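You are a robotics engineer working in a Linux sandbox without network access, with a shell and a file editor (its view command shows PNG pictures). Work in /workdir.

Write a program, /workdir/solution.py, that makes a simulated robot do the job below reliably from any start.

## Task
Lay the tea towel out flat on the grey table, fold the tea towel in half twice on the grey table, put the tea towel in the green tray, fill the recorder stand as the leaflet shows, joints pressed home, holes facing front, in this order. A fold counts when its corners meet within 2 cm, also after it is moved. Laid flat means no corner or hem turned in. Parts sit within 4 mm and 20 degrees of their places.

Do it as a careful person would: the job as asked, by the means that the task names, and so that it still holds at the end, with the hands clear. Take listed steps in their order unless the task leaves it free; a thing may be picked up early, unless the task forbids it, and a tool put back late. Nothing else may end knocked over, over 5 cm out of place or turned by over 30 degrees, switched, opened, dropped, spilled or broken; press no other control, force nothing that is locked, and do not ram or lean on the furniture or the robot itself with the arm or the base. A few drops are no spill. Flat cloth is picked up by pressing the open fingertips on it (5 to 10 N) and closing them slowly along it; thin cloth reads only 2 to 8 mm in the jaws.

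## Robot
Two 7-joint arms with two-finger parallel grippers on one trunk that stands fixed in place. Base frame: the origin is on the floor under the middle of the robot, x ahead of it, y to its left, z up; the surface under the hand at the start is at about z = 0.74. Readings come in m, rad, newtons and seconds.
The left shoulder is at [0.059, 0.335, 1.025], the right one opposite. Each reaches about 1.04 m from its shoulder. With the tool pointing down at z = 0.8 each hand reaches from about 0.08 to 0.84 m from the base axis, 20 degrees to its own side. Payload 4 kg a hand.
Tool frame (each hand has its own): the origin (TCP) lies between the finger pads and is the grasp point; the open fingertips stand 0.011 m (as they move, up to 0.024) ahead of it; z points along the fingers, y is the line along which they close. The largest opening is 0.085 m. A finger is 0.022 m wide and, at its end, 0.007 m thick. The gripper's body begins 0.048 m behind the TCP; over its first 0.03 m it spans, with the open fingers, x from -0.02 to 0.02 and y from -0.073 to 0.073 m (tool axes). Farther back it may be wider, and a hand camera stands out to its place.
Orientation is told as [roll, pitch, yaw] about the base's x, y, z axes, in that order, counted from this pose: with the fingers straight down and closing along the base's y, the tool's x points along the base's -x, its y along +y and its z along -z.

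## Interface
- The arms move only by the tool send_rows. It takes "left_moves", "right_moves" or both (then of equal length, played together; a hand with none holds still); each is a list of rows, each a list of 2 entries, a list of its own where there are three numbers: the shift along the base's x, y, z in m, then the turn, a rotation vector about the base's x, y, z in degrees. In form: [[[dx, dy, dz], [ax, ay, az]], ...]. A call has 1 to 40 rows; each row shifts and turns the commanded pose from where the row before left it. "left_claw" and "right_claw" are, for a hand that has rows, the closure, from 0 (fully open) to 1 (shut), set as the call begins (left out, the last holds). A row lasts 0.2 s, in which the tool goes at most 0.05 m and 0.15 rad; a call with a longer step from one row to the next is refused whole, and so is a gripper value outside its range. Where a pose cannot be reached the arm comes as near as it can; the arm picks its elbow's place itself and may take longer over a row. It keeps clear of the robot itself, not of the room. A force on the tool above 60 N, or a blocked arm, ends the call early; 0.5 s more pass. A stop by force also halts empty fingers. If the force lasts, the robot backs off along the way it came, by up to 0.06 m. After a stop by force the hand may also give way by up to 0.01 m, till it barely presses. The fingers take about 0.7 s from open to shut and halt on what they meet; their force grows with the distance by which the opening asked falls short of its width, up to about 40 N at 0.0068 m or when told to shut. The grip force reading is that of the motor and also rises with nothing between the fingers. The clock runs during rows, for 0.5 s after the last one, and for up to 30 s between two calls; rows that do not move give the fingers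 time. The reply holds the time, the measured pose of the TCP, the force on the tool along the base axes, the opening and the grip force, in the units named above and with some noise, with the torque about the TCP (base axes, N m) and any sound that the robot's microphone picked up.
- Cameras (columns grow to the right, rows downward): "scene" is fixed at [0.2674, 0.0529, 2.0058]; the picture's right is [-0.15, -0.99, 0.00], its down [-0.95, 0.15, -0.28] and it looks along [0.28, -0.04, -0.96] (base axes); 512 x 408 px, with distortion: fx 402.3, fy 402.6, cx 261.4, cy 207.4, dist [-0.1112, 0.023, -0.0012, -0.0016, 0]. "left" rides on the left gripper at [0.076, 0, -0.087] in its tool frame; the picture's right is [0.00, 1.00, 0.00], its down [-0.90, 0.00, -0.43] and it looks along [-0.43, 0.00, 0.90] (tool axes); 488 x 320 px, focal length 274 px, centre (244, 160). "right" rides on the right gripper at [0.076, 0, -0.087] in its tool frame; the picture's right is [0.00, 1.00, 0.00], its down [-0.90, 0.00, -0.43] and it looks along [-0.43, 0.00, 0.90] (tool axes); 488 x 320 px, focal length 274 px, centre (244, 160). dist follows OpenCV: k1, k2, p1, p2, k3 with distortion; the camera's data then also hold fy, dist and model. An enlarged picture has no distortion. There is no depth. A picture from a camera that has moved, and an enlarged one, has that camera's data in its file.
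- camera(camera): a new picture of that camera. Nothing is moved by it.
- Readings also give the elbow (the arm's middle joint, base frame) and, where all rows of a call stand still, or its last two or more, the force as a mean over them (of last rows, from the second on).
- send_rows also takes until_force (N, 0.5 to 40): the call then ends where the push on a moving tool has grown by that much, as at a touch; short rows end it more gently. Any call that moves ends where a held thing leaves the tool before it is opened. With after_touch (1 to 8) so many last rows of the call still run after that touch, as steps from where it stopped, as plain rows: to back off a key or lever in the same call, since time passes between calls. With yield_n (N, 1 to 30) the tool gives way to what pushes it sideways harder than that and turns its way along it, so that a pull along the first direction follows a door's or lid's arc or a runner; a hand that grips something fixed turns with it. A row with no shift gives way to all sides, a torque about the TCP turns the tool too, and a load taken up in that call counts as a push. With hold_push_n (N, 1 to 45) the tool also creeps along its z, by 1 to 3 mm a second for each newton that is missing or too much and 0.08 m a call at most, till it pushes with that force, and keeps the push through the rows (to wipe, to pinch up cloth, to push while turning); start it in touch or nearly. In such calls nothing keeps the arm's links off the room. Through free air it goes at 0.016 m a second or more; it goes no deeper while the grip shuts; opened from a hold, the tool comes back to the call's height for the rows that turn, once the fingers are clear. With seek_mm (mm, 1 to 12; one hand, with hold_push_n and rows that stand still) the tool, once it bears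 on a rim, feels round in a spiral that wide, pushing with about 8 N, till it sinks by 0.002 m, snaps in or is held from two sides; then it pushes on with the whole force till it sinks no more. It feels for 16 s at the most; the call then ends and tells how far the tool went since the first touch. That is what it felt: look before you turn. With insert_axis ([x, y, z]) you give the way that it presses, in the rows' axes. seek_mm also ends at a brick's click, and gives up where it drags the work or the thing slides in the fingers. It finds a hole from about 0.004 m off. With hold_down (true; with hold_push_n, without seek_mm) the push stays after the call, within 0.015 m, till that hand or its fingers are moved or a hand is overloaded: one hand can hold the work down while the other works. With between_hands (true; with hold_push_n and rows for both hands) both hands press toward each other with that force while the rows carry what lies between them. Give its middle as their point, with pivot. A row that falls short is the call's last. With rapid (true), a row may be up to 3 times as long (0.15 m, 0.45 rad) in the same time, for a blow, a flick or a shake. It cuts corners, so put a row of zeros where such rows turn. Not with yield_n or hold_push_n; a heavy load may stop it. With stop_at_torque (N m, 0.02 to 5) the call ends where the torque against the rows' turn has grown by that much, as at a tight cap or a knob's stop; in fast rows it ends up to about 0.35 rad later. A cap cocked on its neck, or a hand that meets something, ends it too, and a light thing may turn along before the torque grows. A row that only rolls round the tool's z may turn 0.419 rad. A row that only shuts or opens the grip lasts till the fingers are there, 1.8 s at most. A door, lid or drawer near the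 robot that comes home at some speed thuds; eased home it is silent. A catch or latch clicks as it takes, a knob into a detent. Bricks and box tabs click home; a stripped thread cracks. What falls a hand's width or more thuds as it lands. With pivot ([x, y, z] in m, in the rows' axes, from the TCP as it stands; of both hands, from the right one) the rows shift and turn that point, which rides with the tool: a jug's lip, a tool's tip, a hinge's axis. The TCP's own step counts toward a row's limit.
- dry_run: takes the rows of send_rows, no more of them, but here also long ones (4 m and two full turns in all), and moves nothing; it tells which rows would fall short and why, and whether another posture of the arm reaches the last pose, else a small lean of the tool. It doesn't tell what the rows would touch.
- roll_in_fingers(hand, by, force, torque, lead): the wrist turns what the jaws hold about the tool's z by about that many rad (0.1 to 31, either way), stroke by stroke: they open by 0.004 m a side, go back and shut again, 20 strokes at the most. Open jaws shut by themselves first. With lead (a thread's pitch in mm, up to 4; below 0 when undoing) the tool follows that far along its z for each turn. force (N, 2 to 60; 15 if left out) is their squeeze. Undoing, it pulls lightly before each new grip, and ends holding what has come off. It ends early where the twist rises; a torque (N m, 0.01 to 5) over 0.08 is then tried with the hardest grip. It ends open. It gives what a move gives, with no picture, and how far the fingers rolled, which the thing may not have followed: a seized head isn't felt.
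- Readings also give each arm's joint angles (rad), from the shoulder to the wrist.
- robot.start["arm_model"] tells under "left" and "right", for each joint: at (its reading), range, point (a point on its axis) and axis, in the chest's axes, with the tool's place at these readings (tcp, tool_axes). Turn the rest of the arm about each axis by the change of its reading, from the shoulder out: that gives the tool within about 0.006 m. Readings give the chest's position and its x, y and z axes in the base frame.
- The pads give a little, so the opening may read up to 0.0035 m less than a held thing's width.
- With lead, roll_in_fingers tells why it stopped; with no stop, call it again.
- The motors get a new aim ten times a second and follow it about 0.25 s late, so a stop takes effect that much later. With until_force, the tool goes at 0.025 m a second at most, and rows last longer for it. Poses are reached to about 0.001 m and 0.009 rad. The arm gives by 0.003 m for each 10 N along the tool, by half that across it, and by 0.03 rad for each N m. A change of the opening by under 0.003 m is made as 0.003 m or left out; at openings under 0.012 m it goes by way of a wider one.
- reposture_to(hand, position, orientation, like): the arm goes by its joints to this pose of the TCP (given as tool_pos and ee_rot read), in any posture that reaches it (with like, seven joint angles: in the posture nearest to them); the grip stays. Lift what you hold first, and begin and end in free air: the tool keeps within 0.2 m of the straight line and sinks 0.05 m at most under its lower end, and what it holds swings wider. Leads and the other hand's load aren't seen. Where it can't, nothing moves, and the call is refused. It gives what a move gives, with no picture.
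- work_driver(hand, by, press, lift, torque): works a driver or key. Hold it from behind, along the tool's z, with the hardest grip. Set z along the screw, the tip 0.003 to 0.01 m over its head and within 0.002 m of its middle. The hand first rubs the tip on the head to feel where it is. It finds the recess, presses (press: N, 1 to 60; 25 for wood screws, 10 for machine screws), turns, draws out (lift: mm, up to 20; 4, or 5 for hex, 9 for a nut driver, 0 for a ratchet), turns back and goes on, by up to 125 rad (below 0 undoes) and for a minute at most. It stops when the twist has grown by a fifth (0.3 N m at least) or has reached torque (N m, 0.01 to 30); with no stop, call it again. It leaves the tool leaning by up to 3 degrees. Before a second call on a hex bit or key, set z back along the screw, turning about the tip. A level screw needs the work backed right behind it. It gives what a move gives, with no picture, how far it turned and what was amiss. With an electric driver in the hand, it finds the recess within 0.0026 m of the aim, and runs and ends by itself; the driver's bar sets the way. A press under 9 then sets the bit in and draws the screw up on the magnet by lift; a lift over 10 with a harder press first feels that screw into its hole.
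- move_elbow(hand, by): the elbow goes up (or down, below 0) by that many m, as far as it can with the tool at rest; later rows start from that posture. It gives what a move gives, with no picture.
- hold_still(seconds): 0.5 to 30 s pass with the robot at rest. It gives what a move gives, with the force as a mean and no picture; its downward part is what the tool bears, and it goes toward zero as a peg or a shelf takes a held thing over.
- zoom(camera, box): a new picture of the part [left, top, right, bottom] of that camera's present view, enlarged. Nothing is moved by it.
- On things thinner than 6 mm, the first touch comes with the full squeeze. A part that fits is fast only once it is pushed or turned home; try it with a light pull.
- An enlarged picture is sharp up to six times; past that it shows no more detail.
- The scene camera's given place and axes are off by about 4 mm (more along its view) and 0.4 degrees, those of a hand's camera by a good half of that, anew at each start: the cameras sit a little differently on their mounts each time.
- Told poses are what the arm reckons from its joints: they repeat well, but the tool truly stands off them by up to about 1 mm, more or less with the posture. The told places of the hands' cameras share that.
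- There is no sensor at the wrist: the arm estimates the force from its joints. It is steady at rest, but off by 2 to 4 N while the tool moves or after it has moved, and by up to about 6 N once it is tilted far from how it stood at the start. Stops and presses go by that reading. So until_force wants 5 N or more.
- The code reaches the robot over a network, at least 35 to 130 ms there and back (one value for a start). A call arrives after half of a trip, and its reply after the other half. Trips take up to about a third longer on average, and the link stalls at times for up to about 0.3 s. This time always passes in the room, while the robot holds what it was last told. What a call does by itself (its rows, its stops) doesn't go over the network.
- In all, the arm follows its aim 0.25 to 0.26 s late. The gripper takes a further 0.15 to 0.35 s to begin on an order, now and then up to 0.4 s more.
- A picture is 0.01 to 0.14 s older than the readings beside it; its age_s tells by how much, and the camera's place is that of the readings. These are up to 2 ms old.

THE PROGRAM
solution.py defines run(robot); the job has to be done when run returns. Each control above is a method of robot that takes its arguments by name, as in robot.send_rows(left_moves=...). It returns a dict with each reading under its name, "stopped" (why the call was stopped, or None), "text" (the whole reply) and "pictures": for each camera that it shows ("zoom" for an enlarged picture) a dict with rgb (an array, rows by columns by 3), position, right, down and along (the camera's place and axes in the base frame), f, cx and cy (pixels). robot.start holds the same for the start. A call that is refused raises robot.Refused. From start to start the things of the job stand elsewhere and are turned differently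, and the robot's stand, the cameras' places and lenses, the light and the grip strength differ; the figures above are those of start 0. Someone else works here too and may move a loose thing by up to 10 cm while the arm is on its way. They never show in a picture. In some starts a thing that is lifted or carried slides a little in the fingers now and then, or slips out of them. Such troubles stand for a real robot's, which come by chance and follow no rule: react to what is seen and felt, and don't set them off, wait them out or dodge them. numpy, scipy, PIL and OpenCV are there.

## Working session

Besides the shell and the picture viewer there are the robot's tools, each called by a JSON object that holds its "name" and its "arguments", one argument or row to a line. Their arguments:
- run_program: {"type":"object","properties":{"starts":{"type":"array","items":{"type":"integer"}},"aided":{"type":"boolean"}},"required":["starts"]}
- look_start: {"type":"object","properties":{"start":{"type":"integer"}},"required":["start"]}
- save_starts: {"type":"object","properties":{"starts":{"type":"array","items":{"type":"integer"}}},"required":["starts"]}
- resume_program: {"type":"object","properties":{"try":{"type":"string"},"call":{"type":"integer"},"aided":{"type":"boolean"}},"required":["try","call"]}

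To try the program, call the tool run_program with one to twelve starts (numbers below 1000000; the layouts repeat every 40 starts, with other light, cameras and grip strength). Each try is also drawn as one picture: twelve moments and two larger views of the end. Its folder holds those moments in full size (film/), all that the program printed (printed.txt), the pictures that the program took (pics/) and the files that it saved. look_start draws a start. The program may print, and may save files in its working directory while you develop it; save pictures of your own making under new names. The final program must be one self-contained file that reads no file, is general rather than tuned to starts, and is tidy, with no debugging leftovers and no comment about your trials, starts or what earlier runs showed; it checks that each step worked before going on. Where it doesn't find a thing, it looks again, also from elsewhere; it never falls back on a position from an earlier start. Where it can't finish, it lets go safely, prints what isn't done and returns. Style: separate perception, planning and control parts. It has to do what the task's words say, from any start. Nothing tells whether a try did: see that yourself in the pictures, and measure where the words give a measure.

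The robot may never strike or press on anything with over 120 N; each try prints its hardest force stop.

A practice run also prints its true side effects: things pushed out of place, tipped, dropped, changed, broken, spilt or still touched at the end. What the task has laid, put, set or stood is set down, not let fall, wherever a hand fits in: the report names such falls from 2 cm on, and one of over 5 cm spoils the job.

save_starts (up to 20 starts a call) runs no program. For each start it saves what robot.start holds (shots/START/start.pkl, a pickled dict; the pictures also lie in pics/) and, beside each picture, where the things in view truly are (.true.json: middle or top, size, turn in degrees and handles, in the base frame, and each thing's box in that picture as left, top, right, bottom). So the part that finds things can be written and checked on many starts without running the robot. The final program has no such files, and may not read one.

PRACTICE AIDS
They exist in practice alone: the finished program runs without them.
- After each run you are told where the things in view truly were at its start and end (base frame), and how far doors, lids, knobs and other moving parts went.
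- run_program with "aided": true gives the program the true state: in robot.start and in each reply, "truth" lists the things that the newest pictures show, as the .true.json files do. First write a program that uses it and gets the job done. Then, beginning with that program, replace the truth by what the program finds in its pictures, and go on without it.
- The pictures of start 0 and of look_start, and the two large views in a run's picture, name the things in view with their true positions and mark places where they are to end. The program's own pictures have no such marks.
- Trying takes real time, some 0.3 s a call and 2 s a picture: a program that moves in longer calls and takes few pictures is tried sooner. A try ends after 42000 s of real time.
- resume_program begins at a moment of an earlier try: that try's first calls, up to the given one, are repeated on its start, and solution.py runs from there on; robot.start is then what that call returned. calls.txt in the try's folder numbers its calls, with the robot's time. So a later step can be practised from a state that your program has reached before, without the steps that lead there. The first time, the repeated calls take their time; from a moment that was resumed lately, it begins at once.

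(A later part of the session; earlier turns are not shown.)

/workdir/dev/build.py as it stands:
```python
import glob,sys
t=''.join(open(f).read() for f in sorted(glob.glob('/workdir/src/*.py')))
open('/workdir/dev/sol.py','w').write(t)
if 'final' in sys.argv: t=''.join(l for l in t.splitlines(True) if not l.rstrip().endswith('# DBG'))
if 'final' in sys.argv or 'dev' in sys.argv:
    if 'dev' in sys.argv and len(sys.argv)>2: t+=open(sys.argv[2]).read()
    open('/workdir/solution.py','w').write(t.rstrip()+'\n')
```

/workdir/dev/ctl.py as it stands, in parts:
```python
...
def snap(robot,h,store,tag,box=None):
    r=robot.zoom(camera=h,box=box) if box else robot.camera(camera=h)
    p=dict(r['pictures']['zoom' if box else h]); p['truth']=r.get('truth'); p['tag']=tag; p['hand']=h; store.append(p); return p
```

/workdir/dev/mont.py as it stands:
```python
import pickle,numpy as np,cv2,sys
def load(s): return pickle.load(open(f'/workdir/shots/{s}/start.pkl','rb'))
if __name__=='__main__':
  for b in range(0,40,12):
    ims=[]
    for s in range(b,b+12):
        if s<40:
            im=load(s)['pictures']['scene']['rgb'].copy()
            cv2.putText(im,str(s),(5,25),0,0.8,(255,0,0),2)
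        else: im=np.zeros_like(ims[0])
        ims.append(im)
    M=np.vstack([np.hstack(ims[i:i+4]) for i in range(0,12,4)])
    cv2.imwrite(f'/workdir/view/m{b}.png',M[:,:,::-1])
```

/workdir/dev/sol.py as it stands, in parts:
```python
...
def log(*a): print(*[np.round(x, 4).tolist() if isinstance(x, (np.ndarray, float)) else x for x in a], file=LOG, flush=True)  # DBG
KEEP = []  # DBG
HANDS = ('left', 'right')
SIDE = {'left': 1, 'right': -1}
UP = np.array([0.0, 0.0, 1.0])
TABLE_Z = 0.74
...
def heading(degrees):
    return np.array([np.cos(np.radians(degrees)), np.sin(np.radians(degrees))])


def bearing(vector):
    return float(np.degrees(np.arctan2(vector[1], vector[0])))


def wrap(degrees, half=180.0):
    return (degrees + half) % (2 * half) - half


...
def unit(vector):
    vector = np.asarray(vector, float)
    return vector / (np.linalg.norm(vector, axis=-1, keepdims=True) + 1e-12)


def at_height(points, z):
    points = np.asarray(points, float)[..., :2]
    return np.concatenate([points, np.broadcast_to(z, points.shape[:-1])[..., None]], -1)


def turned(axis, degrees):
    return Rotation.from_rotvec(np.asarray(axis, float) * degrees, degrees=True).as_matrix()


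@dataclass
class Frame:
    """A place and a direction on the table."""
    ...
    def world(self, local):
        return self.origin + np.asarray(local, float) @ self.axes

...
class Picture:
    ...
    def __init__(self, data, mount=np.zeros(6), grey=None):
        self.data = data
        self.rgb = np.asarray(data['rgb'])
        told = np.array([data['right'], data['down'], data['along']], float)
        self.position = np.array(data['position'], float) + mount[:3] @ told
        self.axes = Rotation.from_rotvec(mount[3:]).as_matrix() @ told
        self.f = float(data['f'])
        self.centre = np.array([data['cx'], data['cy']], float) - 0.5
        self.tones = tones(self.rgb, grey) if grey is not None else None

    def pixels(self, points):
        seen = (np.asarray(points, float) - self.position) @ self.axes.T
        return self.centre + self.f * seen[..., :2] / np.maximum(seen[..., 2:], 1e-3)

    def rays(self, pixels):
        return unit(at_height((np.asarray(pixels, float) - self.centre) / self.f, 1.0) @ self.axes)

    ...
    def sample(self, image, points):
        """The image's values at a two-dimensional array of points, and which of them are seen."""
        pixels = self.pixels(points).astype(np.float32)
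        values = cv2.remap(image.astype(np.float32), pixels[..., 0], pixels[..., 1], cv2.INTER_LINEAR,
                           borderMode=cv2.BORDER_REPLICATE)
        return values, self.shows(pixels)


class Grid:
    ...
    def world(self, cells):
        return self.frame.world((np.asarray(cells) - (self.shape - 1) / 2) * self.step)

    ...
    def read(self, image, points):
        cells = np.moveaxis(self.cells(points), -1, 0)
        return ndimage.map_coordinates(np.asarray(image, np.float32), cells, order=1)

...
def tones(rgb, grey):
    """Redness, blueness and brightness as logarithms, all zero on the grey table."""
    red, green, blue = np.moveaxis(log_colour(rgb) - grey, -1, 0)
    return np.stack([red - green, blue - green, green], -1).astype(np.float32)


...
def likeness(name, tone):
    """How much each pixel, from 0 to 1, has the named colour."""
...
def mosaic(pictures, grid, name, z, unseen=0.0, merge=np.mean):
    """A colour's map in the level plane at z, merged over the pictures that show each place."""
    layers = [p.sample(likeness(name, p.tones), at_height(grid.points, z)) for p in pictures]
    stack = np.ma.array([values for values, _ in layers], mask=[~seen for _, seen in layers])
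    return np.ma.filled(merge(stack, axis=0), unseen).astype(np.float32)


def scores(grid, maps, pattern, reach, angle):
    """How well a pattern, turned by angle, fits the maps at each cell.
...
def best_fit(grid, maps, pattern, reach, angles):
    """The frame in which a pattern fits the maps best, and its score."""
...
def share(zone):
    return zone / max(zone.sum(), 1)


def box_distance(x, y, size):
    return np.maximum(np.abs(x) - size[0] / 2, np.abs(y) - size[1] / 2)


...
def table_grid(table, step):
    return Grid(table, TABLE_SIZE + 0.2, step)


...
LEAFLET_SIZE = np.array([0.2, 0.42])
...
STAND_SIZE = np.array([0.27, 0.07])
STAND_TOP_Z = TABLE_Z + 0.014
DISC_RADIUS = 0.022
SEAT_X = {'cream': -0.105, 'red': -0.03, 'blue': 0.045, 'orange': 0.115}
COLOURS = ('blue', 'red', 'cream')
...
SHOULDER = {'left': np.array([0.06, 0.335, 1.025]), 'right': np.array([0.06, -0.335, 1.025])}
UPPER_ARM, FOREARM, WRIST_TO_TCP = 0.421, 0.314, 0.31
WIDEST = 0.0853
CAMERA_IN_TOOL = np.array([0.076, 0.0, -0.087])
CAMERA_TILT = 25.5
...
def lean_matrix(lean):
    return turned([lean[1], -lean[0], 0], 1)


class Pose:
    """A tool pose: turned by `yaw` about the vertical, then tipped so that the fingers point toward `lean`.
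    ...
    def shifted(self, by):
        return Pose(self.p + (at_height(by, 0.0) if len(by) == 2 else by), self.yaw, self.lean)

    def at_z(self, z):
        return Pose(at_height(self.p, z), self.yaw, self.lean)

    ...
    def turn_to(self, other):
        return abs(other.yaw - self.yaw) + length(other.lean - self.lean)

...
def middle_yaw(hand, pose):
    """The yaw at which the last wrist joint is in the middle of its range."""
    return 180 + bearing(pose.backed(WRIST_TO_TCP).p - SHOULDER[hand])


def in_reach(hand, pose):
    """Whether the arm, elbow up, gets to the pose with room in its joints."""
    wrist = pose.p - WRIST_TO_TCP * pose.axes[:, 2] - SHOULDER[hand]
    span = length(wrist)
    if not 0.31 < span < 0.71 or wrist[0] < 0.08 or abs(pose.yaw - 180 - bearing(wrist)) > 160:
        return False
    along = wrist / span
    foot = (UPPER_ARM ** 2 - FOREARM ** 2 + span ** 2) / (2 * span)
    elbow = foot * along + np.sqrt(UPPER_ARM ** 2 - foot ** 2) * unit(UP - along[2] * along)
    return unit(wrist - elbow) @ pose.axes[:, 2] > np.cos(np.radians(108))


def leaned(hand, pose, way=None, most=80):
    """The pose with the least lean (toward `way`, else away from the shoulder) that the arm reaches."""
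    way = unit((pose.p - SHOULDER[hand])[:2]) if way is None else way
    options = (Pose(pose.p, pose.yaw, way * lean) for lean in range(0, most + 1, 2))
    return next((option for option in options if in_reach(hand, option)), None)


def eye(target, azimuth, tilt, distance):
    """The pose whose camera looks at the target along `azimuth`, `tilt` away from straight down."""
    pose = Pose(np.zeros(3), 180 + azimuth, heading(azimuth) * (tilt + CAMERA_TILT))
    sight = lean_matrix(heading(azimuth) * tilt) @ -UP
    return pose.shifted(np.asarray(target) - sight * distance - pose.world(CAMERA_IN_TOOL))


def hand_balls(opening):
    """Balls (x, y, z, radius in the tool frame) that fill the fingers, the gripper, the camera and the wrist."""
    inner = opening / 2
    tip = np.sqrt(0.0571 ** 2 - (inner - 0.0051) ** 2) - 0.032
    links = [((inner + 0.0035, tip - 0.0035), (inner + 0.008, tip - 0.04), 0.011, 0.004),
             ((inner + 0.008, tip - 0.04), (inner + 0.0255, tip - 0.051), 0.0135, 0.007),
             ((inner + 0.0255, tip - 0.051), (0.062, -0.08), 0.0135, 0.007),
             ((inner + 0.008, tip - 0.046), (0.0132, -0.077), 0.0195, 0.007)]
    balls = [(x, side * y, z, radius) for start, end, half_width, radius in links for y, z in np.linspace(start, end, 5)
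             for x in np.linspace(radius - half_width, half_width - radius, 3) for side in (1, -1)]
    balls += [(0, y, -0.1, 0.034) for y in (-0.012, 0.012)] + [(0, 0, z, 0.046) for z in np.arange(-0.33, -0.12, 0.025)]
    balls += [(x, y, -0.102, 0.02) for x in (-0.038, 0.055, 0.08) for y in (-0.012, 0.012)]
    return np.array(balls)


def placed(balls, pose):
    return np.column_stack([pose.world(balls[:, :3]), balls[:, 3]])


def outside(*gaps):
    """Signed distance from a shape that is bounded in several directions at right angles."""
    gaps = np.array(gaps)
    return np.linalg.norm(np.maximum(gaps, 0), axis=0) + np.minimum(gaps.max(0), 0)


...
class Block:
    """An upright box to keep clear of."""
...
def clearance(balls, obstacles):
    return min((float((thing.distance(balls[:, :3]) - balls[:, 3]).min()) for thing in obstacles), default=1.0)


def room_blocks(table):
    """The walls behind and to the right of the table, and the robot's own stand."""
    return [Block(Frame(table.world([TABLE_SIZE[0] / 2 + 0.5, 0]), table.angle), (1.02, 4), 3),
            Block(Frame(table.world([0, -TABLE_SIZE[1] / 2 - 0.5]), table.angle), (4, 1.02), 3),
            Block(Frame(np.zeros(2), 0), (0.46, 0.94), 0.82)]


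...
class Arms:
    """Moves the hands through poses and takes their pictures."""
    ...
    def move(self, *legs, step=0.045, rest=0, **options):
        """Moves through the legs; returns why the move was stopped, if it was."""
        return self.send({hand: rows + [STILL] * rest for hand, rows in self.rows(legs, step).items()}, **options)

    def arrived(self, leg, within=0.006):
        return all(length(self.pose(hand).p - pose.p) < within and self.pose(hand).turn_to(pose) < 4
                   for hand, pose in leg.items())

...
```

View /workdir/view/a.png

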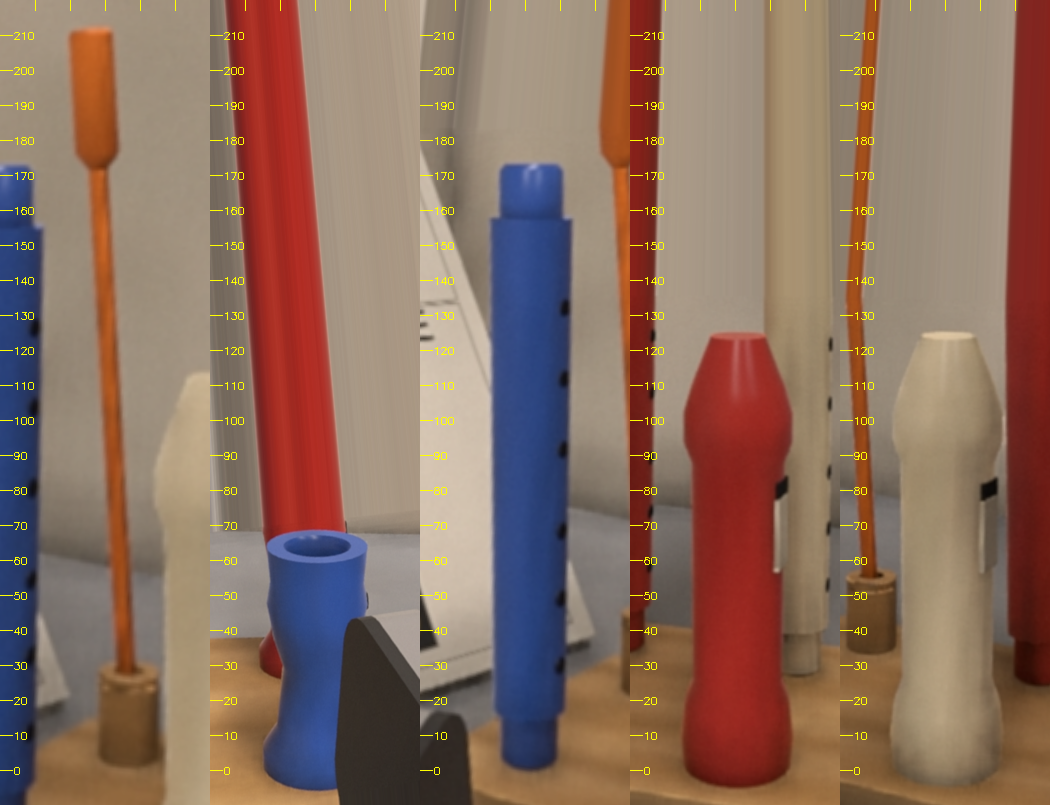

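```bash
cd /workdir
python - <<'E'
f='src/50_reach.py'; t=open(f).read()
a=t.index('def in_reach'); b=t.index('def hand_balls')
t=t[:a]+'''def in_reach(hand, pose):
    """Whether the arm gets to the pose elbow up, with room in its joints.

    The wrist has to stay bent downward: where it straightens, the elbow swings out sideways.
    """
    wrist = pose.p - WRIST_TO_TCP * pose.axes[:, 2] - SHOULDER[hand]
    span = length(wrist)
    if not 0.31 < span < 0.71 or wrist[0] < 0.08 or abs(pose.yaw - 180 - bearing(wrist)) > 160:
        return False
    along = wrist / span
    foot = (UPPER_ARM ** 2 - FOREARM ** 2 + span ** 2) / (2 * span)
    forearm = unit((span - foot) * along - np.sqrt(UPPER_ARM ** 2 - foot ** 2) * unit(UP - along[2] * along))
    outward = at_height(unit(wrist[:2]), 0.0)
    under = forearm[2] * outward - (forearm @ outward) * UP
    return forearm @ pose.axes[:, 2] > np.cos(np.radians(108)) and under @ pose.axes[:, 2] > 0.2


def eased(hand, pose, way=None, most=50):
    """The pose, leaned no more than the arm needs: along `way`, else along the line from the shoulder."""
    way = unit((pose.p - SHOULDER[hand])[:2]) if way is None else way
    options = (Pose(pose.p, pose.yaw, pose.lean + way * lean) for lean in sorted(range(-most, most + 1, 2), key=abs))
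    return next((option for option in options if in_reach(hand, option)), None)


def unwound(hand, pose):
    """The same pose with its yaw inside the last joint's range."""
    middle = middle_yaw(hand, pose)
    return Pose(pose.p, middle + wrap(pose.yaw - middle), pose.lean)


def eye(target, yaw, tilt, distance):
    """The pose whose camera looks at the target along `yaw`, `tilt` away from straight down."""
    pose = Pose(np.zeros(3), yaw, heading(yaw) * (tilt - CAMERA_TILT))
    sight = lean_matrix(heading(yaw) * tilt) @ -UP
    return pose.shifted(np.asarray(target) - sight * distance - pose.world(CAMERA_IN_TOOL))


'''+t[b:]
a=t.index('def outside'); b=t.index('@dataclass\nclass Block')
out=t[a:b]; t=t[:a]+t[b:]
t+='''
def way_clearance(poses, balls, obstacles):
    """The least clearance along straight legs between poses."""
    steps = [a.toward(b, t) for a, b in zip(poses, poses[1:])
             for t in np.linspace(0, 1, int(length(b.p - a.p) / 0.012 + a.turn_to(b) / 8) + 2)]
    return clearance(np.concatenate([placed(balls, pose) for pose in steps]), obstacles)


def route(hand, start, goal, balls, obstacles):
    """Poses that lead up, across and down to the goal, no higher than need be; None if there is no way."""
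    def climb(pose, z):
        return [eased(hand, pose.at_z(level)) for level in np.linspace(pose.p[2], z, int((z - pose.p[2]) / 0.09) + 2)[1:]]

    for z in np.arange(max(start.p[2], goal.p[2]), 1.35, 0.025):
        up, down = climb(start, z), climb(goal, z)
        if None in up + down:
            return None
        across = [eased(hand, up[-1].toward(down[-1], t)) for t in (0.25, 0.5, 0.75)]
        if None not in across and way_clearance([up[-1], *across, down[-1]], balls, obstacles) > 0.022:
            return [*up, *across, *down[::-1], goal]
    return None


def viewpoint(hand, target, yaw, tilt, distance, obstacles):
    """A clear, reachable camera pose as near as may be to the one asked for; None if there is none."""
    changes = sorted(itertools.product(range(-40, 41, 10), range(-30, 21, 5), range(0, 21, 4)),
                     key=lambda c: abs(c[0]) + 1.5 * abs(c[1]) + 2 * c[2])
    balls = hand_balls(WIDEST)
    for more_yaw, more_tilt, farther in changes:
        pose = unwound(hand, eye(target, yaw + more_yaw, tilt + more_tilt, distance + farther / 100))
        if in_reach(hand, pose) and clearance(placed(balls, pose), obstacles) > 0.03:
            return pose
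    return None

'''
open(f,'w').write(t)
f='src/00_head.py'; t=open(f).read()
t=t.replace('@dataclass\nclass Frame',out+'@dataclass\nclass Frame'); open(f,'w').write(t)
f='src/20_scene.py'; t=open(f).read()
t=t.replace("STAND_TOP_Z = TABLE_Z + 0.014","STAND_TOP_Z = TABLE_Z + 0.016")
t+='''
BOARD_SIZE = np.array([0.31, 0.115])
BOARD_TOP_Z = TABLE_Z + 0.01


def find_board(pictures, table):
    """The drying board's frame, x along its long side."""
    grid = table_grid(table, 0.003)
    wood = mosaic(pictures, grid, 'wood', BOARD_TOP_Z, merge=np.max)
    grey = mosaic(pictures, grid, 'table', BOARD_TOP_Z, merge=np.max)

    def pattern(x, y):
        edge = box_distance(x, y, BOARD_SIZE)
        rim, around = share((edge < 0) & (edge > -0.015)), share((edge > 0) & (edge < 0.015))
        return [rim - around, around - rim]

    frame, score = best_fit(grid, [wood, grey], pattern, 0.19, np.arange(-90, 90, 1.5))
    log('board score', score)  # DBG
    return frame if score > 0.6 else None

'''
open(f,'w').write(t)
E
cat > src/40_parts.py <<'E'

# Height and radius in mm along each kind of turned part, from its lower end.
PROFILES = {
    'rod': [(0, 2.6), (170, 2.6), (176, 6.4), (210, 6.4)],
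    'foot': [(0, 15.5), (4, 15.3), (14, 11.7), (27, 10.3), (37, 12.3), (45, 14), (54, 13.5), (62, 14.3)],
    'middle': [(0, 8), (15.9, 8), (16, 10.2), (156, 11.7), (156.1, 9), (171, 9)],
    'head': [(0, 15), (5, 15.6), (15, 15.4), (24, 12.5), (85, 13.3), (93, 15), (99, 15.8), (108, 13.5), (122, 7.5)],
    'disc': [(0, 22), (0.5, 22)],
    'peg': [(0, 5), (28, 5)],
}
PROFILES = {kind: np.array(profile).T / 1000 for kind, profile in PROFILES.items()}
HOLE_HEIGHTS = {'foot': [0.047], 'middle': [0.029, 0.048, 0.067, 0.09, 0.11, 0.131], 'head': [0.079]}
HOLE_WIDTH = {'foot': 0.005, 'middle': 0.005, 'head': 0.01}


@dataclass
class Part:
    """A turned part; `front` is the way its holes face, where that is known."""
    kind: str
    colour: str
    base: np.ndarray
    axis: np.ndarray = field(default_factory=UP.copy)
    front: np.ndarray = None

    @property
    def length(self):
        return PROFILES[self.kind][0, -1]

    @property
    def upright(self):
        return self.axis[2] > 0.97

    @property
    def middle(self):
        return self.at(self.length / 2)

    @property
    def top(self):
        return self.at(self.length)

    @property
    def axes(self):
        """Columns: the front (or else some direction across the axis), the side, the axis."""
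        front = self.front if self.front is not None else np.array([-1.0, 0, 0]) if abs(self.axis[2]) > 0.7 else UP
        side = unit(np.cross(self.axis, front))
        return np.column_stack([np.cross(side, self.axis), side, self.axis])

    def at(self, height):
        return self.base + np.asarray(height)[..., None] * self.axis

    def radius(self, height):
        return np.interp(height, *PROFILES[self.kind])

    def moved(self, shift, turn=np.eye(3), about=None):
        about = self.middle if about is None else about
        return replace(self, base=about + turn @ (self.base - about) + shift, axis=turn @ self.axis,
                       front=None if self.front is None else turn @ self.front)

    def distance(self, points):
        height = (points - self.base) @ self.axis
        across = np.linalg.norm(points - self.at(height), axis=1)
        return outside(across - self.radius(height), np.abs(height - self.length / 2) - self.length / 2)

    def outline(self, camera):
        """Points on the part's outline as seen from the camera's place, and the outward direction at each."""
        height = (camera - self.base) @ self.axis
        toward = camera - self.at(height)
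        near, side = unit(toward), unit(np.cross(self.axis, toward))
        heights = np.linspace(0.003, self.length - 0.003, 12 if self.length > 0.01 else 0)
        radii = self.radius(heights)[:, None]
        grazing = np.minimum(radii / length(toward), 0.95)
        normals = [grazing * near + way * np.sqrt(1 - grazing ** 2) * side for way in (1, -1)]
        points = [self.at(heights) + radii * normal for normal in normals]
        arc = np.radians(np.linspace(-65, 65, 6))[:, None]
        for end, way in ((0.0, -1), (self.length, 1)):
            spokes = np.sin(arc) * side - np.sign(way * (height - end)) * np.cos(arc) * near
            points.append(self.at(end) + self.radius(end) * spokes)
            normal = unit(np.cross(points[-1] - camera, np.cross(self.axis, spokes)))
            normals.append(normal * np.sign((normal * (way * self.axis)).sum(1, keepdims=True)))
        return np.concatenate(points), np.concatenate(normals)

    def __repr__(s): return f'[{s.colour} {s.kind} {np.round(s.middle, 4).tolist()} tilt {np.degrees(np.arccos(np.clip(s.axis[2], -1, 1))):.1f}@{bearing(s.axis):.0f} front {None if s.front is None else round(bearing(s.front))}]'  # DBG


def edge_offsets(picture, part, reach):
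    """For each outline point, how far outward the edge of the part's colour lies; NaN where there is none."""
    points, normals = part.outline(picture.position)
    step, width = 0.00025, 7
    offsets = np.arange(-round(reach / step) - width, round(reach / step) + width + 1) * step
    colour, seen = picture.sample(picture.like(part.colour), points[:, None] + offsets[:, None] * normals[:, None])
    fall = ndimage.correlate1d(colour, np.r_[np.ones(width), 0, -np.ones(width)] / width)[:, width:-width]
    offsets = offsets[width:-width]
    best = np.argmax(fall - 0.1 * np.abs(offsets) / reach, 1)
    clear = (fall[np.arange(len(best)), best] > 0.4) & seen.all(1) & (best > 0) & (best < len(offsets) - 1)
    return np.where(clear, offsets[best], np.nan)


def agreement(pictures, parts):
    """The share of the parts' outlines that the pictures show in the right place."""
    return float(np.mean(np.concatenate([np.abs(edge_offsets(picture, part, 0.002)) < 0.0012
                                         for picture in pictures for part in parts])))


def tracked(pictures, model, spread, reaches=(0.008, 0.004, 0.002)):
    """The values, likely within `spread`, for which the parts of model(values) have the outlines in the pictures."""
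    spread, scaled = np.asarray(spread, float), np.zeros(len(spread))

    def outlines(scaled):
        pairs = [part.outline(picture.position) for picture in pictures for part in model(scaled * spread)]
        return np.concatenate([points for points, _ in pairs]), np.concatenate([normals for _, normals in pairs])

    for reach in reaches:
        offsets = np.concatenate([edge_offsets(picture, part, reach)
                                  for picture in pictures for part in model(scaled * spread)])
        (points, normals), found = outlines(scaled), ~np.isnan(offsets)
        slopes = np.column_stack([((outlines(scaled + nudge)[0] - points) * normals).sum(1) * 1000
                                  for nudge in np.eye(len(spread)) / 1000])[found] / 0.001
        offsets, change = offsets[found] / 0.001, np.zeros(len(spread))
        for tolerance in np.geomspace(reach, reach / 5, 8) / 0.001:
            weighted = slopes.T / (1 + ((offsets - slopes @ change) / tolerance) ** 2)
            change = np.linalg.solve(weighted @ slopes + np.eye(len(spread)), weighted @ offsets - scaled)
        scaled = scaled + change
    return scaled * spread


def refitted(pictures, part, shift=0.005, rise=0.005, tip=5.0):
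    """The part where the pictures show it, given how far it may have shifted, risen and tipped."""
    model = lambda v: [part.moved(v[:3], turned(part.axes[:, :2] @ v[3:], 1))]
    return model(tracked(pictures, model, [shift, shift, rise, tip, tip]))[0]


def strongest(score, count, apart):
    """The cells of the highest separate peaks."""
    cells = np.argwhere((score == ndimage.maximum_filter(score, apart)) & (score > 0.25))
    return cells[np.argsort(-score[tuple(cells.T)])[:count]]


def find_part(pictures, kind, colour, grid, allowed):
    """The part, standing or lying anywhere in the allowed cells of the grid; None if it isn't seen."""
    size, radius = PROFILES[kind][0, -1], np.median(PROFILES[kind][1])
    filled = lambda z: mosaic(pictures, grid, colour, z, merge=lambda stack, axis: stack.sum(axis) / np.maximum(stack.count(axis), 2))
    levels = np.linspace(0.8 if kind == 'rod' else 0.1, 0.92, 6) * size
    column = np.mean([filled(BOARD_TOP_Z + level) for level in levels], 0) - 0.5 * filled(BOARD_TOP_Z + size + 0.035)
    guesses = [(at_height(grid.world(cell), BOARD_TOP_Z + size / 2), UP)
               for cell in strongest(ndimage.gaussian_filter(column, 1) * allowed, 3, 9)]
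    flat = filled(BOARD_TOP_Z - 0.005 + radius) * allowed

    def pattern(x, y):
        edge = box_distance(x, y, (size, 2 * radius))
        return [share(edge < 0) - share((edge > 0.004) & (edge < 0.016))]

    angles = range(0, 180, 4 if kind == 'rod' else 10)
    lying = np.array([scores(grid, [flat], pattern, size / 2 + 0.02, angle) for angle in angles])
    guesses += [(at_height(grid.world(cell), BOARD_TOP_Z - 0.005 + radius),
                 at_height(heading(angles[np.argmax(lying[:, cell[0], cell[1]])]), 0.0))
                for cell in strongest(lying.max(0), 3, 9)]
    fits = [refitted(pictures, Part(kind, colour, middle - way * axis * size / 2, way * axis))
            for middle, axis in guesses for way in (1, -1)]
    marks = [agreement(pictures, [part]) - 0.05 * (part.axis[2] < -0.7) for part in fits]
    log('   find', colour, kind, np.sort(marks)[::-1][:4], fits[np.argmax(marks)] if fits else None)  # DBG
    return fits[np.argmax(marks)] if fits and max(marks) > 0.25 else None


def hole_direction(picture, part):
    """The way the part's holes face, if the picture shows them."""
    near = unit(picture.position - part.at((picture.position - part.base) @ part.axis))
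    side, angles = np.cross(part.axis, near), np.radians(np.arange(-62, 63, 2))
    light, half = picture.rgb.max(-1), HOLE_WIDTH[part.kind] / 2

    def surface(image, hole, above, aside):
        heights = hole + above + np.linspace(-0.003, 0.003, 7)
        turn = (angles + aside / part.radius(hole))[:, None]
        spokes = np.cos(turn) * near + np.sin(turn) * side
        values, seen = picture.sample(image, part.at(heights)[:, None] + (part.radius(heights)[:, None, None] + 0.0005) * spokes)
        return values * seen

    marks = []
    for hole in HOLE_HEIGHTS[part.kind]:
        inside = np.mean([surface(light, hole, 0, aside) for aside in np.linspace(-0.8, 0.8, 5) * half], 0)
        spots = [(0.0065, 0), (0, -half - 0.002), (0, half + 0.002)]
        around = np.min([surface(light, hole, *spot) for spot in spots + [(-0.0065, 0)]], 0)
        own = np.mean([surface(picture.like(part.colour), hole, *spot) for spot in spots], 0) > 0.5
        marks.append((own * np.maximum(1 - inside / (around + 1), 0)).max(0))
    marks = np.mean(marks, 0)
    log('   holes', marks.max(), np.degrees(angles[np.argmax(marks)]))  # DBG
    if marks.max() < 0.25:
        return None
    angle = np.average(angles, weights=np.maximum(marks - 0.7 * marks.max(), 0))
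    return np.cos(angle) * near + np.sin(angle) * side


def stand_discs(stand):
    return [Part('disc', colour, at_height(stand.world([SEAT_X[colour], 0]), STAND_TOP_Z)) for colour in COLOURS]


def refitted_stand(pictures, stand):
    """The stand's frame from the rims of its discs, and how much of them agrees with it."""
    frame = lambda v: Frame(stand.origin + v[:2], stand.angle + v[2])
    found = frame(tracked(pictures, lambda v: stand_discs(frame(v)), [0.005, 0.005, 3]))
    return found, agreement(pictures, stand_discs(found))

E
python - <<'E'
f='/workdir/src/10_picture.py'; t=open(f).read()
t=t.replace("""        self.tones = tones(self.rgb, grey) if grey is not None else None
""","""        self.tones = tones(self.rgb, grey) if grey is not None else None
        self.maps = {}

    def like(self, colour):
        if colour not in self.maps:
            self.maps[colour] = likeness(colour, self.tones)
        return self.maps[colour]
""")
open(f,'w').write(t)
f='/workdir/src/20_scene.py'; t=open(f).read()
t=t.replace("likeness(name, p.tones)","p.like(name)"); open(f,'w').write(t)
E
cat > dev/x1.py <<'E'

def run(robot):
    try: go(robot)
    finally: pickle.dump(KEEP,open('views.pkl','wb'))
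def go(robot):
    a=Arms(robot); T={t['name']:t for t in robot.start['truth']}; R=lambda *q:[{'right':x} for x in q]
    for h in HANDS: KEEP.append(dict(robot.start['pictures'][h],hand=h,call=0,truth=T))
    a.go({h:eased(h,a.pose(h).at_z(1.12)) for h in HANDS},opening=1)
    for x,y,yaw,tilt,d in ((.6,.33,80,20,.48),(.45,.28,180,0,.5),(.68,.28,180,0,.5),(.6,.1,280,25,.5)):
        a.go({h:eye([x,y*SIDE[h],TABLE_Z],180+(yaw-180)*SIDE[h],tilt,d) for h in HANDS})
        for h in HANDS: a.picture(h); T.update(a.truth)
    F=lambda t:Frame(np.array(t.get('centre',t.get('top'))[:2]),t['yaw']+90)
    obs=room_blocks(F(T['grey table']))+[Block(F(T['leaflet']),LEAFLET_SIZE,1.01),Block(F(T['drying board']),BOARD_SIZE,.96)]
    b=F(T['drying board']); s=F(T['recorder stand'])
    def view(c,yaw,tilt,d):
        q=viewpoint('right',c,yaw,tilt,d,obs); log(yaw,q)
        if q: a.move(*R(*route('right',a.pose('right'),q,hand_balls(WIDEST),obs))); log(a.arrived({'right':q}))
    for yaw in (325,250,110,35): view(at_height(b.origin,.8),yaw,25,.38); a.picture('right')
    view(at_height(s.origin,.76),35,20,.3); a.picture('right')
    for n in ('red foot joint','cream foot joint','blue middle joint','cream head joint'):
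        view(T[n]['centre'],330 if 'c'==n[0] else 30,40,.25); r=max(27,274*T[n]['size'][2]*.55/.25); a.picture('right',[int(244-r*1.525),int(160-r),int(244+r*1.525),int(160+r)])
    KEEP[0]['truth']=T
E
python dev/build.py dev dev/x1.py; python - <<'E'
import sys; sys.path.insert(0,'/workdir/dev')
from sol import *
for x,y,yaw,tilt,d in ((.6,.33,80,20,.48),(.45,.28,180,0,.5),(.68,.28,180,0,.5),(.6,.1,280,25,.5)):
    q=eye([x,y,TABLE_Z],yaw,tilt,d); print(q,in_reach('left',q))
from mont import load
P=np.array([load(s)['left_tool_pos']+load(s)['right_tool_pos'] for s in range(40)]); print(P.min(0),P.max(0))
E
```

```text
<[0.5832, 0.2346, 1.0972] y80 l6@-100> True
<[0.4189, 0.28, 1.1288] y180 l26@-0> True
<[0.6489, 0.28, 1.1288] y180 l26@-0> True
<[0.5764, 0.234, 1.1055] y280 l0@100> True
[ 0.3736 -0.0063  0.981   0.4183 -0.5778  0.9797] [ 0.542   0.233   1.0866  0.5504 -0.1588  1.0892]
```

{"name": "run_program", "arguments": {
  "starts": [22,36,39,35,27,5],
  "aided": true
}}

```text
start 22: the program crashed; ended at 0 s after 0 calls; force stops 0; side effects: none; picture: runs/028_start22/film.png
truly, at the start (base frame, m): tea towel middle [0.583, 0.112, 0.76], its own corners [[0.485, 0.049, 0.75], [0.53, 0.103, 0.741], [0.731, 0.067, 0.764], [0.542, 0.217, 0.742]], 27% lying open; grey table top [0.576, 0.053, 0.74], turned -91.0 degrees; towel tray top [0.569, 0.385, 0.744], turned -81.0 degrees; recorder stand middle [0.468, -0.072, 0.765], turned -73.0 degrees; cleaning rod middle [0.563, -0.347, 0.855], turned -94.0 degrees; cream foot joint middle [0.386, -0.254, 0.781], turned 56.0 degrees; red foot joint middle [0.304, -0.336, 0.781], turned -94.0 degrees; blue foot joint middle [0.309, -0.268, 0.781], turned -94.0 degrees; cream middle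 joint middle [0.432, -0.344, 0.835], turned -94.0 degrees; cream head joint middle [0.5, -0.281, 0.811], turned -94.0 degrees; red middle joint middle [0.496, -0.348, 0.835], turned -94.0 degrees; red head joint middle [0.436, -0.276, 0.811], turned -94.0 degrees; blue middle joint middle [0.564, -0.285, 0.835], turned -94.0 degrees; blue head joint middle [0.383, -0.362, 0.763], turned -50.0 degrees; drying board middle [0.434, -0.31, 0.759], turned -94.0 degrees; leaflet middle [0.77, -0.224, 0.873], turned -85.0 degrees
truly, at the end (base frame, m): tea towel middle [0.583, 0.112, 0.76], its own corners [[0.485, 0.049, 0.75], [0.53, 0.103, 0.741], [0.731, 0.067, 0.764], [0.542, 0.217, 0.742]], 27% lying open; grey table top [0.576, 0.053, 0.74], turned -91.0 degrees; towel tray top [0.569, 0.385, 0.744], turned -81.0 degrees; recorder stand middle [0.468, -0.072, 0.765], turned -73.0 degrees; cleaning rod middle [0.563, -0.347, 0.855], turned -94.0 degrees; cream foot joint middle [0.386, -0.254, 0.781], turned 56.0 degrees; red foot joint middle [0.304, -0.336, 0.781], turned -94.0 degrees; blue foot joint middle [0.309, -0.268, 0.781], turned -94.0 degrees; cream middle joint middle [0.432, -0.344, 0.835], turned -94.0 degrees; cream head joint middle [0.5, -0.281, 0.811], turned -94.0 degrees; red middle joint middle [0.496, -0.348, 0.835], turned -94.0 degrees; red head joint middle [0.436, -0.276, 0.811], turned -94.0 degrees; blue middle joint middle [0.564, -0.285, 0.835], turned -94.0 degrees; blue head joint middle [0.383, -0.362, 0.763], turned -50.0 degrees; drying board middle [0.434, -0.31, 0.759], turned -94.0 degrees; leaflet middle [0.77, -0.224, 0.873], turned -85.0 degrees
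Traceback (most recent call last):
  File "solution.py", line 924, in run
    try: go(robot)
         ~~^^^^^^^
  File "solution.py", line 929, in go
    a.go({h:eased(h,a.pose(h).at_z(1.12)) for h in HANDS},opening=1)
    ~~~~^^^^^^^^^^^^^^^^^^^^^^^^^^^^^^^^^^^^^^^^^^^^^^^^^^^^^^^^^^^^
  File "solution.py", line 907, in go
    stopped = self.move(*legs, **options)
  File "solution.py", line 899, in move
    return self.send({hand: rows + [STILL] * rest for hand, rows in self.rows(legs, step).items()}, **options)
                                                                    ~~~~~~~~~^^^^^^^^^^^^
  File "solution.py", line 878, in rows
    count = int(max(max(length(leg[h].p - at[h].p) / step, at[h].turn_to(leg[h]) / 8) for h in at)) + 1
                ~~~^^^^^^^^^^^^^^^^^^^^^^^^^^^^^^^^^^^^^^^^^^^^^^^^^^^^^^^^^^^^^^^^^^^^^^^^^^^^^^^
  File "solution.py", line 878, in <genexpr>
    count = int(max(max(length(leg[h].p - at[h].p) / step, at[h].turn_to(leg[h]) / 8) for h in at)) + 1
                               ^^^^^^^^
AttributeError: 'NoneType' object has no attribute 'p'

start 36: the program crashed; ended at 0 s after 0 calls; force stops 0; side effects: none; picture: runs/028_start36/film.png
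truly, at the start (base frame, m): tea towel middle [0.486, 0.074, 0.757], its own corners [[0.389, 0.022, 0.755], [0.453, 0.073, 0.741], [0.649, 0.028, 0.761], [0.46, 0.207, 0.741]], 30% lying open; grey table top [0.593, 0.044, 0.74], turned -87.0 degrees; towel tray top [0.472, 0.345, 0.744], turned -96.0 degrees; recorder stand middle [0.474, -0.141, 0.765], turned -117.0 degrees; cleaning rod middle [0.668, -0.444, 0.855], turned -98.0 degrees; cream foot joint middle [0.485, -0.354, 0.781], turned -98.0 degrees; red foot joint middle [0.431, -0.485, 0.754], turned 161.0 degrees; blue foot joint middle [0.422, -0.345, 0.781], turned -98.0 degrees; cream middle joint middle [0.538, -0.431, 0.835], turned -98.0 degrees; cream head joint middle [0.612, -0.373, 0.811], turned -98.0 degrees; red middle joint middle [0.602, -0.44, 0.835], turned -98.0 degrees; red head joint middle [0.548, -0.364, 0.811], turned -98.0 degrees; blue middle joint middle [0.675, -0.382, 0.835], turned -98.0 degrees; blue head joint middle [0.475, -0.422, 0.811], turned -98.0 degrees; drying board middle [0.543, -0.397, 0.759], turned -98.0 degrees; green tray middle [0.472, 0.345, 0.755], turned -96.0 degrees
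truly, at the end (base frame, m): tea towel middle [0.486, 0.074, 0.757], its own corners [[0.389, 0.022, 0.755], [0.453, 0.073, 0.741], [0.649, 0.028, 0.761], [0.46, 0.207, 0.741]], 30% lying open; grey table top [0.593, 0.044, 0.74], turned -87.0 degrees; towel tray top [0.472, 0.345, 0.744], turned -96.0 degrees; recorder stand middle [0.474, -0.141, 0.765], turned -117.0 degrees; cleaning rod middle [0.668, -0.444, 0.855], turned -98.0 degrees; cream foot joint middle [0.485, -0.354, 0.781], turned -98.0 degrees; red foot joint middle [0.431, -0.485, 0.754], turned 161.0 degrees; blue foot joint middle [0.422, -0.345, 0.781], turned -98.0 degrees; cream middle joint middle [0.538, -0.431, 0.835], turned -98.0 degrees; cream head joint middle [0.612, -0.373, 0.811], turned -98.0 degrees; red middle joint middle [0.602, -0.44, 0.835], turned -98.0 degrees; red head joint middle [0.548, -0.364, 0.811], turned -98.0 degrees; blue middle joint middle [0.675, -0.382, 0.835], turned -98.0 degrees; blue head joint middle [0.475, -0.422, 0.811], turned -98.0 degrees; drying board middle [0.543, -0.397, 0.759], turned -98.0 degrees; green tray middle [0.472, 0.345, 0.755], turned -96.0 degrees
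Traceback (most recent call last):
  File "solution.py", line 924, in run
    try: go(robot)
         ~~^^^^^^^
  File "solution.py", line 929, in go
    a.go({h:eased(h,a.pose(h).at_z(1.12)) for h in HANDS},opening=1)
    ~~~~^^^^^^^^^^^^^^^^^^^^^^^^^^^^^^^^^^^^^^^^^^^^^^^^^^^^^^^^^^^^
  File "solution.py", line 907, in go
    stopped = self.move(*legs, **options)
  File "solution.py", line 899, in move
    return self.send({hand: rows + [STILL] * rest for hand, rows in self.rows(legs, step).items()}, **options)
                                                                    ~~~~~~~~~^^^^^^^^^^^^
  File "solution.py", line 878, in rows
    count = int(max(max(length(leg[h].p - at[h].p) / step, at[h].turn_to(leg[h]) / 8) for h in at)) + 1
                ~~~^^^^^^^^^^^^^^^^^^^^^^^^^^^^^^^^^^^^^^^^^^^^^^^^^^^^^^^^^^^^^^^^^^^^^^^^^^^^^^^
  File "solution.py", line 878, in <genexpr>
    count = int(max(max(length(leg[h].p - at[h].p) / step, at[h].turn_to(leg[h]) / 8) for h in at)) + 1
                               ^^^^^^^^
AttributeError: 'NoneType' object has no attribute 'p'

start 39: the program crashed; ended at 0 s after 0 calls; force stops 0; side effects: none; picture: runs/028_start39/film.png
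truly, at the start (base frame, m): tea towel middle [0.641, 0.069, 0.759], its own corners [[0.533, 0.03, 0.747], [0.609, 0.078, 0.741], [0.795, 0.03, 0.741], [0.612, 0.181, 0.741]], 27% lying open; grey table top [0.662, 0.056, 0.74], turned -87.0 degrees; towel tray top [0.603, 0.361, 0.744], turned -100.0 degrees; recorder stand middle [0.57, -0.14, 0.765], turned -62.0 degrees; cleaning rod middle [0.743, -0.367, 0.855], turned -89.0 degrees; cream foot joint middle [0.531, -0.32, 0.781], turned 139.0 degrees; red foot joint middle [0.485, -0.377, 0.781], turned -89.0 degrees; blue foot joint middle [0.484, -0.309, 0.781], turned -89.0 degrees; cream middle joint middle [0.613, -0.375, 0.835], turned -89.0 degrees; cream head joint middle [0.676, -0.306, 0.811], turned -89.0 degrees; red middle joint middle [0.677, -0.374, 0.835], turned -89.0 degrees; red head joint middle [0.586, -0.309, 0.764], turned 153.0 degrees; blue middle joint middle [0.74, -0.305, 0.835], turned -89.0 degrees; blue head joint middle [0.549, -0.376, 0.811], turned -89.0 degrees; drying board middle [0.612, -0.341, 0.759], turned -89.0 degrees; green tray middle [0.603, 0.361, 0.755], turned -100.0 degrees
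truly, at the end (base frame, m): tea towel middle [0.641, 0.069, 0.759], its own corners [[0.533, 0.03, 0.747], [0.609, 0.078, 0.741], [0.795, 0.03, 0.741], [0.612, 0.181, 0.741]], 27% lying open; grey table top [0.662, 0.056, 0.74], turned -87.0 degrees; towel tray top [0.603, 0.361, 0.744], turned -100.0 degrees; recorder stand middle [0.57, -0.14, 0.765], turned -62.0 degrees; cleaning rod middle [0.743, -0.367, 0.855], turned -89.0 degrees; cream foot joint middle [0.531, -0.32, 0.781], turned 139.0 degrees; red foot joint middle [0.485, -0.377, 0.781], turned -89.0 degrees; blue foot joint middle [0.484, -0.309, 0.781], turned -89.0 degrees; cream middle joint middle [0.613, -0.375, 0.835], turned -89.0 degrees; cream head joint middle [0.676, -0.306, 0.811], turned -89.0 degrees; red middle joint middle [0.677, -0.374, 0.835], turned -89.0 degrees; red head joint middle [0.586, -0.309, 0.764], turned 153.0 degrees; blue middle joint middle [0.74, -0.305, 0.835], turned -89.0 degrees; blue head joint middle [0.549, -0.376, 0.811], turned -89.0 degrees; drying board middle [0.612, -0.341, 0.759], turned -89.0 degrees; green tray middle [0.603, 0.361, 0.755], turned -100.0 degrees
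Traceback (most recent call last):
  File "solution.py", line 924, in run
    try: go(robot)
         ~~^^^^^^^
  File "solution.py", line 929, in go
    a.go({h:eased(h,a.pose(h).at_z(1.12)) for h in HANDS},opening=1)
    ~~~~^^^^^^^^^^^^^^^^^^^^^^^^^^^^^^^^^^^^^^^^^^^^^^^^^^^^^^^^^^^^
  File "solution.py", line 907, in go
    stopped = self.move(*legs, **options)
  File "solution.py", line 899, in move
    return self.send({hand: rows + [STILL] * rest for hand, rows in self.rows(legs, step).items()}, **options)
                                                                    ~~~~~~~~~^^^^^^^^^^^^
  File "solution.py", line 878, in rows
    count = int(max(max(length(leg[h].p - at[h].p) / step, at[h].turn_to(leg[h]) / 8) for h in at)) + 1
                ~~~^^^^^^^^^^^^^^^^^^^^^^^^^^^^^^^^^^^^^^^^^^^^^^^^^^^^^^^^^^^^^^^^^^^^^^^^^^^^^^^
  File "solution.py", line 878, in <genexpr>
    count = int(max(max(length(leg[h].p - at[h].p) / step, at[h].turn_to(leg[h]) / 8) for h in at)) + 1
                               ^^^^^^^^
AttributeError: 'NoneType' object has no attribute 'p'

start 35: the program ran to its end; ended at 76 s after 34 calls; force stops 0; side effects: none; picture: runs/028_start35/film.png
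truly, at the start (base frame, m): tea towel middle [0.619, -0.065, 0.758], its own corners [[0.492, -0.058, 0.741], [0.583, -0.065, 0.741], [0.761, -0.095, 0.741], [0.565, 0.038, 0.741]], 28% lying open; grey table top [0.716, -0.125, 0.74], turned -94.0 degrees; towel tray top [0.702, 0.23, 0.744], turned -87.0 degrees; recorder stand middle [0.579, -0.269, 0.765], turned -106.0 degrees; cleaning rod middle [0.722, -0.556, 0.855], turned -118.0 degrees; cream foot joint middle [0.596, -0.402, 0.781], turned 147.0 degrees; red foot joint middle [0.49, -0.441, 0.781], turned -118.0 degrees; blue foot joint middle [0.54, -0.37, 0.781], turned 173.0 degrees; cream middle joint middle [0.604, -0.501, 0.835], turned -118.0 degrees; cream head joint middle [0.692, -0.47, 0.811], turned -118.0 degrees; red middle joint middle [0.66, -0.531, 0.835], turned -118.0 degrees; red head joint middle [0.635, -0.441, 0.811], turned -118.0 degrees; blue middle joint middle [0.749, -0.5, 0.835], turned -118.0 degrees; blue head joint middle [0.547, -0.471, 0.811], turned -118.0 degrees; drying board middle [0.62, -0.471, 0.759], turned -118.0 degrees; leaflet middle [0.905, -0.498, 0.873], turned -94.0 degrees
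truly, at the end (base frame, m): tea towel middle [0.619, -0.065, 0.758], its own corners [[0.492, -0.058, 0.741], [0.583, -0.065, 0.741], [0.761, -0.095, 0.741], [0.565, 0.038, 0.741]], 28% lying open; grey table top [0.716, -0.125, 0.74], turned -94.0 degrees; towel tray top [0.702, 0.23, 0.744], turned -87.0 degrees; recorder stand middle [0.579, -0.269, 0.765], turned -106.0 degrees; cleaning rod middle [0.722, -0.556, 0.855], turned -118.0 degrees; cream foot joint middle [0.596, -0.402, 0.781], turned 147.0 degrees; red foot joint middle [0.49, -0.441, 0.781], turned -118.0 degrees; blue foot joint middle [0.54, -0.37, 0.781], turned 173.0 degrees; cream middle joint middle [0.604, -0.501, 0.835], turned -118.0 degrees; cream head joint middle [0.692, -0.47, 0.811], turned -118.0 degrees; red middle joint middle [0.66, -0.531, 0.835], turned -118.0 degrees; red head joint middle [0.635, -0.441, 0.811], turned -118.0 degrees; blue middle joint middle [0.749, -0.5, 0.835], turned -118.0 degrees; blue head joint middle [0.547, -0.471, 0.811], turned -118.0 degrees; drying board middle [0.62, -0.471, 0.759], turned -118.0 degrees; leaflet middle [0.905, -0.498, 0.873], turned -94.0 degrees

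start 27: the program crashed; ended at 0 s after 0 calls; force stops 0; side effects: none; picture: runs/028_start27/film.png
truly, at the start (base frame, m): tea towel middle [0.597, 0.019, 0.754], its own corners [[0.463, 0.029, 0.741], [0.566, 0.014, 0.741], [0.761, -0.032, 0.741], [0.592, 0.138, 0.741]], 32% lying open; towel tray top [0.62, 0.377, 0.744], turned -71.0 degrees; recorder stand middle [0.512, -0.255, 0.765], turned -95.0 degrees; cleaning rod middle [0.55, -0.403, 0.855], turned -87.0 degrees; cream foot joint middle [0.352, -0.353, 0.781], turned -87.0 degrees; red foot joint middle [0.292, -0.425, 0.781], turned -87.0 degrees; blue foot joint middle [0.29, -0.377, 0.781], turned 8.0 degrees; cream middle joint middle [0.42, -0.417, 0.835], turned -87.0 degrees; cream head joint middle [0.48, -0.346, 0.811], turned -87.0 degrees; red middle joint middle [0.484, -0.413, 0.835], turned -87.0 degrees; red head joint middle [0.416, -0.349, 0.811], turned -87.0 degrees; blue middle joint middle [0.544, -0.342, 0.835], turned -87.0 degrees; blue head joint middle [0.356, -0.421, 0.811], turned -87.0 degrees; drying board middle [0.418, -0.383, 0.759], turned -87.0 degrees; leaflet middle [0.756, -0.375, 0.873], turned -96.0 degrees
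truly, at the end (base frame, m): tea towel middle [0.597, 0.019, 0.754], its own corners [[0.463, 0.029, 0.741], [0.566, 0.014, 0.741], [0.761, -0.032, 0.741], [0.592, 0.138, 0.741]], 32% lying open; towel tray top [0.62, 0.377, 0.744], turned -71.0 degrees; recorder stand middle [0.512, -0.255, 0.765], turned -95.0 degrees; cleaning rod middle [0.55, -0.403, 0.855], turned -87.0 degrees; cream foot joint middle [0.352, -0.353, 0.781], turned -87.0 degrees; red foot joint middle [0.292, -0.425, 0.781], turned -87.0 degrees; blue foot joint middle [0.29, -0.377, 0.781], turned 8.0 degrees; cream middle joint middle [0.42, -0.417, 0.835], turned -87.0 degrees; cream head joint middle [0.48, -0.346, 0.811], turned -87.0 degrees; red middle joint middle [0.484, -0.413, 0.835], turned -87.0 degrees; red head joint middle [0.416, -0.349, 0.811], turned -87.0 degrees; blue middle joint middle [0.544, -0.342, 0.835], turned -87.0 degrees; blue head joint middle [0.356, -0.421, 0.811], turned -87.0 degrees; drying board middle [0.418, -0.383, 0.759], turned -87.0 degrees; leaflet middle [0.756, -0.375, 0.873], turned -96.0 degrees
Traceback (most recent call last):
  File "solution.py", line 924, in run
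    try: go(robot)
         ~~^^^^^^^
  File "solution.py", line 929, in go
    a.go({h:eased(h,a.pose(h).at_z(1.12)) for h in HANDS},opening=1)
    ~~~~^^^^^^^^^^^^^^^^^^^^^^^^^^^^^^^^^^^^^^^^^^^^^^^^^^^^^^^^^^^^
  File "solution.py", line 907, in go
    stopped = self.move(*legs, **options)
  File "solution.py", line 899, in move
    return self.send({hand: rows + [STILL] * rest for hand, rows in self.rows(legs, step).items()}, **options)
                                                                    ~~~~~~~~~^^^^^^^^^^^^
  File "solution.py", line 878, in rows
    count = int(max(max(length(leg[h].p - at[h].p) / step, at[h].turn_to(leg[h]) / 8) for h in at)) + 1
                ~~~^^^^^^^^^^^^^^^^^^^^^^^^^^^^^^^^^^^^^^^^^^^^^^^^^^^^^^^^^^^^^^^^^^^^^^^^^^^^^^^
  File "solution.py", line 878, in <genexpr>
    count = int(max(max(length(leg[h].p - at[h].p) / step, at[h].turn_to(leg[h]) / 8) for h in at)) + 1
                               ^^^^^^^^
AttributeError: 'NoneType' object has no attribute 'p'

start 5: the program ran to its end; ended at 77 s after 34 calls; force stops 0; side effects: none; picture: runs/028_start5/film.png
truly, at the start (base frame, m): tea towel middle [0.756, -0.057, 0.756], its own corners [[0.641, -0.057, 0.765], [0.737, -0.11, 0.742], [0.881, -0.117, 0.748], [0.752, -0.005, 0.741]], 30% lying open; grey table top [0.739, -0.061, 0.74], turned -90.0 degrees; towel tray top [0.678, 0.249, 0.744], turned -85.0 degrees; recorder stand middle [0.633, -0.21, 0.765], turned -71.0 degrees; cleaning rod middle [0.747, -0.485, 0.855], turned -95.0 degrees; cream foot joint middle [0.558, -0.407, 0.781], turned -95.0 degrees; red foot joint middle [0.488, -0.469, 0.781], turned -95.0 degrees; blue foot joint middle [0.477, -0.416, 0.781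], turned 141.0 degrees; cream middle joint middle [0.616, -0.48, 0.835], turned -95.0 degrees; cream head joint middle [0.686, -0.418, 0.811], turned -95.0 degrees; red middle joint middle [0.68, -0.486, 0.835], turned -95.0 degrees; red head joint middle [0.622, -0.413, 0.811], turned -95.0 degrees; blue middle joint middle [0.749, -0.424, 0.835], turned -95.0 degrees; blue head joint middle [0.552, -0.475, 0.811], turned -95.0 degrees; drying board middle [0.619, -0.446, 0.759], turned -95.0 degrees; leaflet middle [0.935, -0.381, 0.873], turned -94.0 degrees
truly, at the end (base frame, m): tea towel middle [0.756, -0.057, 0.756], its own corners [[0.641, -0.057, 0.765], [0.737, -0.11, 0.742], [0.881, -0.117, 0.748], [0.752, -0.005, 0.741]], 30% lying open; grey table top [0.739, -0.061, 0.74], turned -90.0 degrees; towel tray top [0.678, 0.249, 0.744], turned -85.0 degrees; recorder stand middle [0.633, -0.21, 0.765], turned -71.0 degrees; cleaning rod middle [0.747, -0.485, 0.855], turned -95.0 degrees; cream foot joint middle [0.558, -0.407, 0.781], turned -95.0 degrees; red foot joint middle [0.488, -0.469, 0.781], turned -95.0 degrees; blue foot joint middle [0.477, -0.416, 0.781], turned 141.0 degrees; cream middle joint middle [0.616, -0.48, 0.835], turned -95.0 degrees; cream head joint middle [0.686, -0.418, 0.811], turned -95.0 degrees; red middle joint middle [0.68, -0.486, 0.835], turned -95.0 degrees; red head joint middle [0.622, -0.413, 0.811], turned -95.0 degrees; blue middle joint middle [0.749, -0.424, 0.835], turned -95.0 degrees; blue head joint middle [0.552, -0.475, 0.811], turned -95.0 degrees; drying board middle [0.619, -0.446, 0.759], turned -95.0 degrees; green tray middle [0.678, 0.249, 0.755], turned -85.0 degrees
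```

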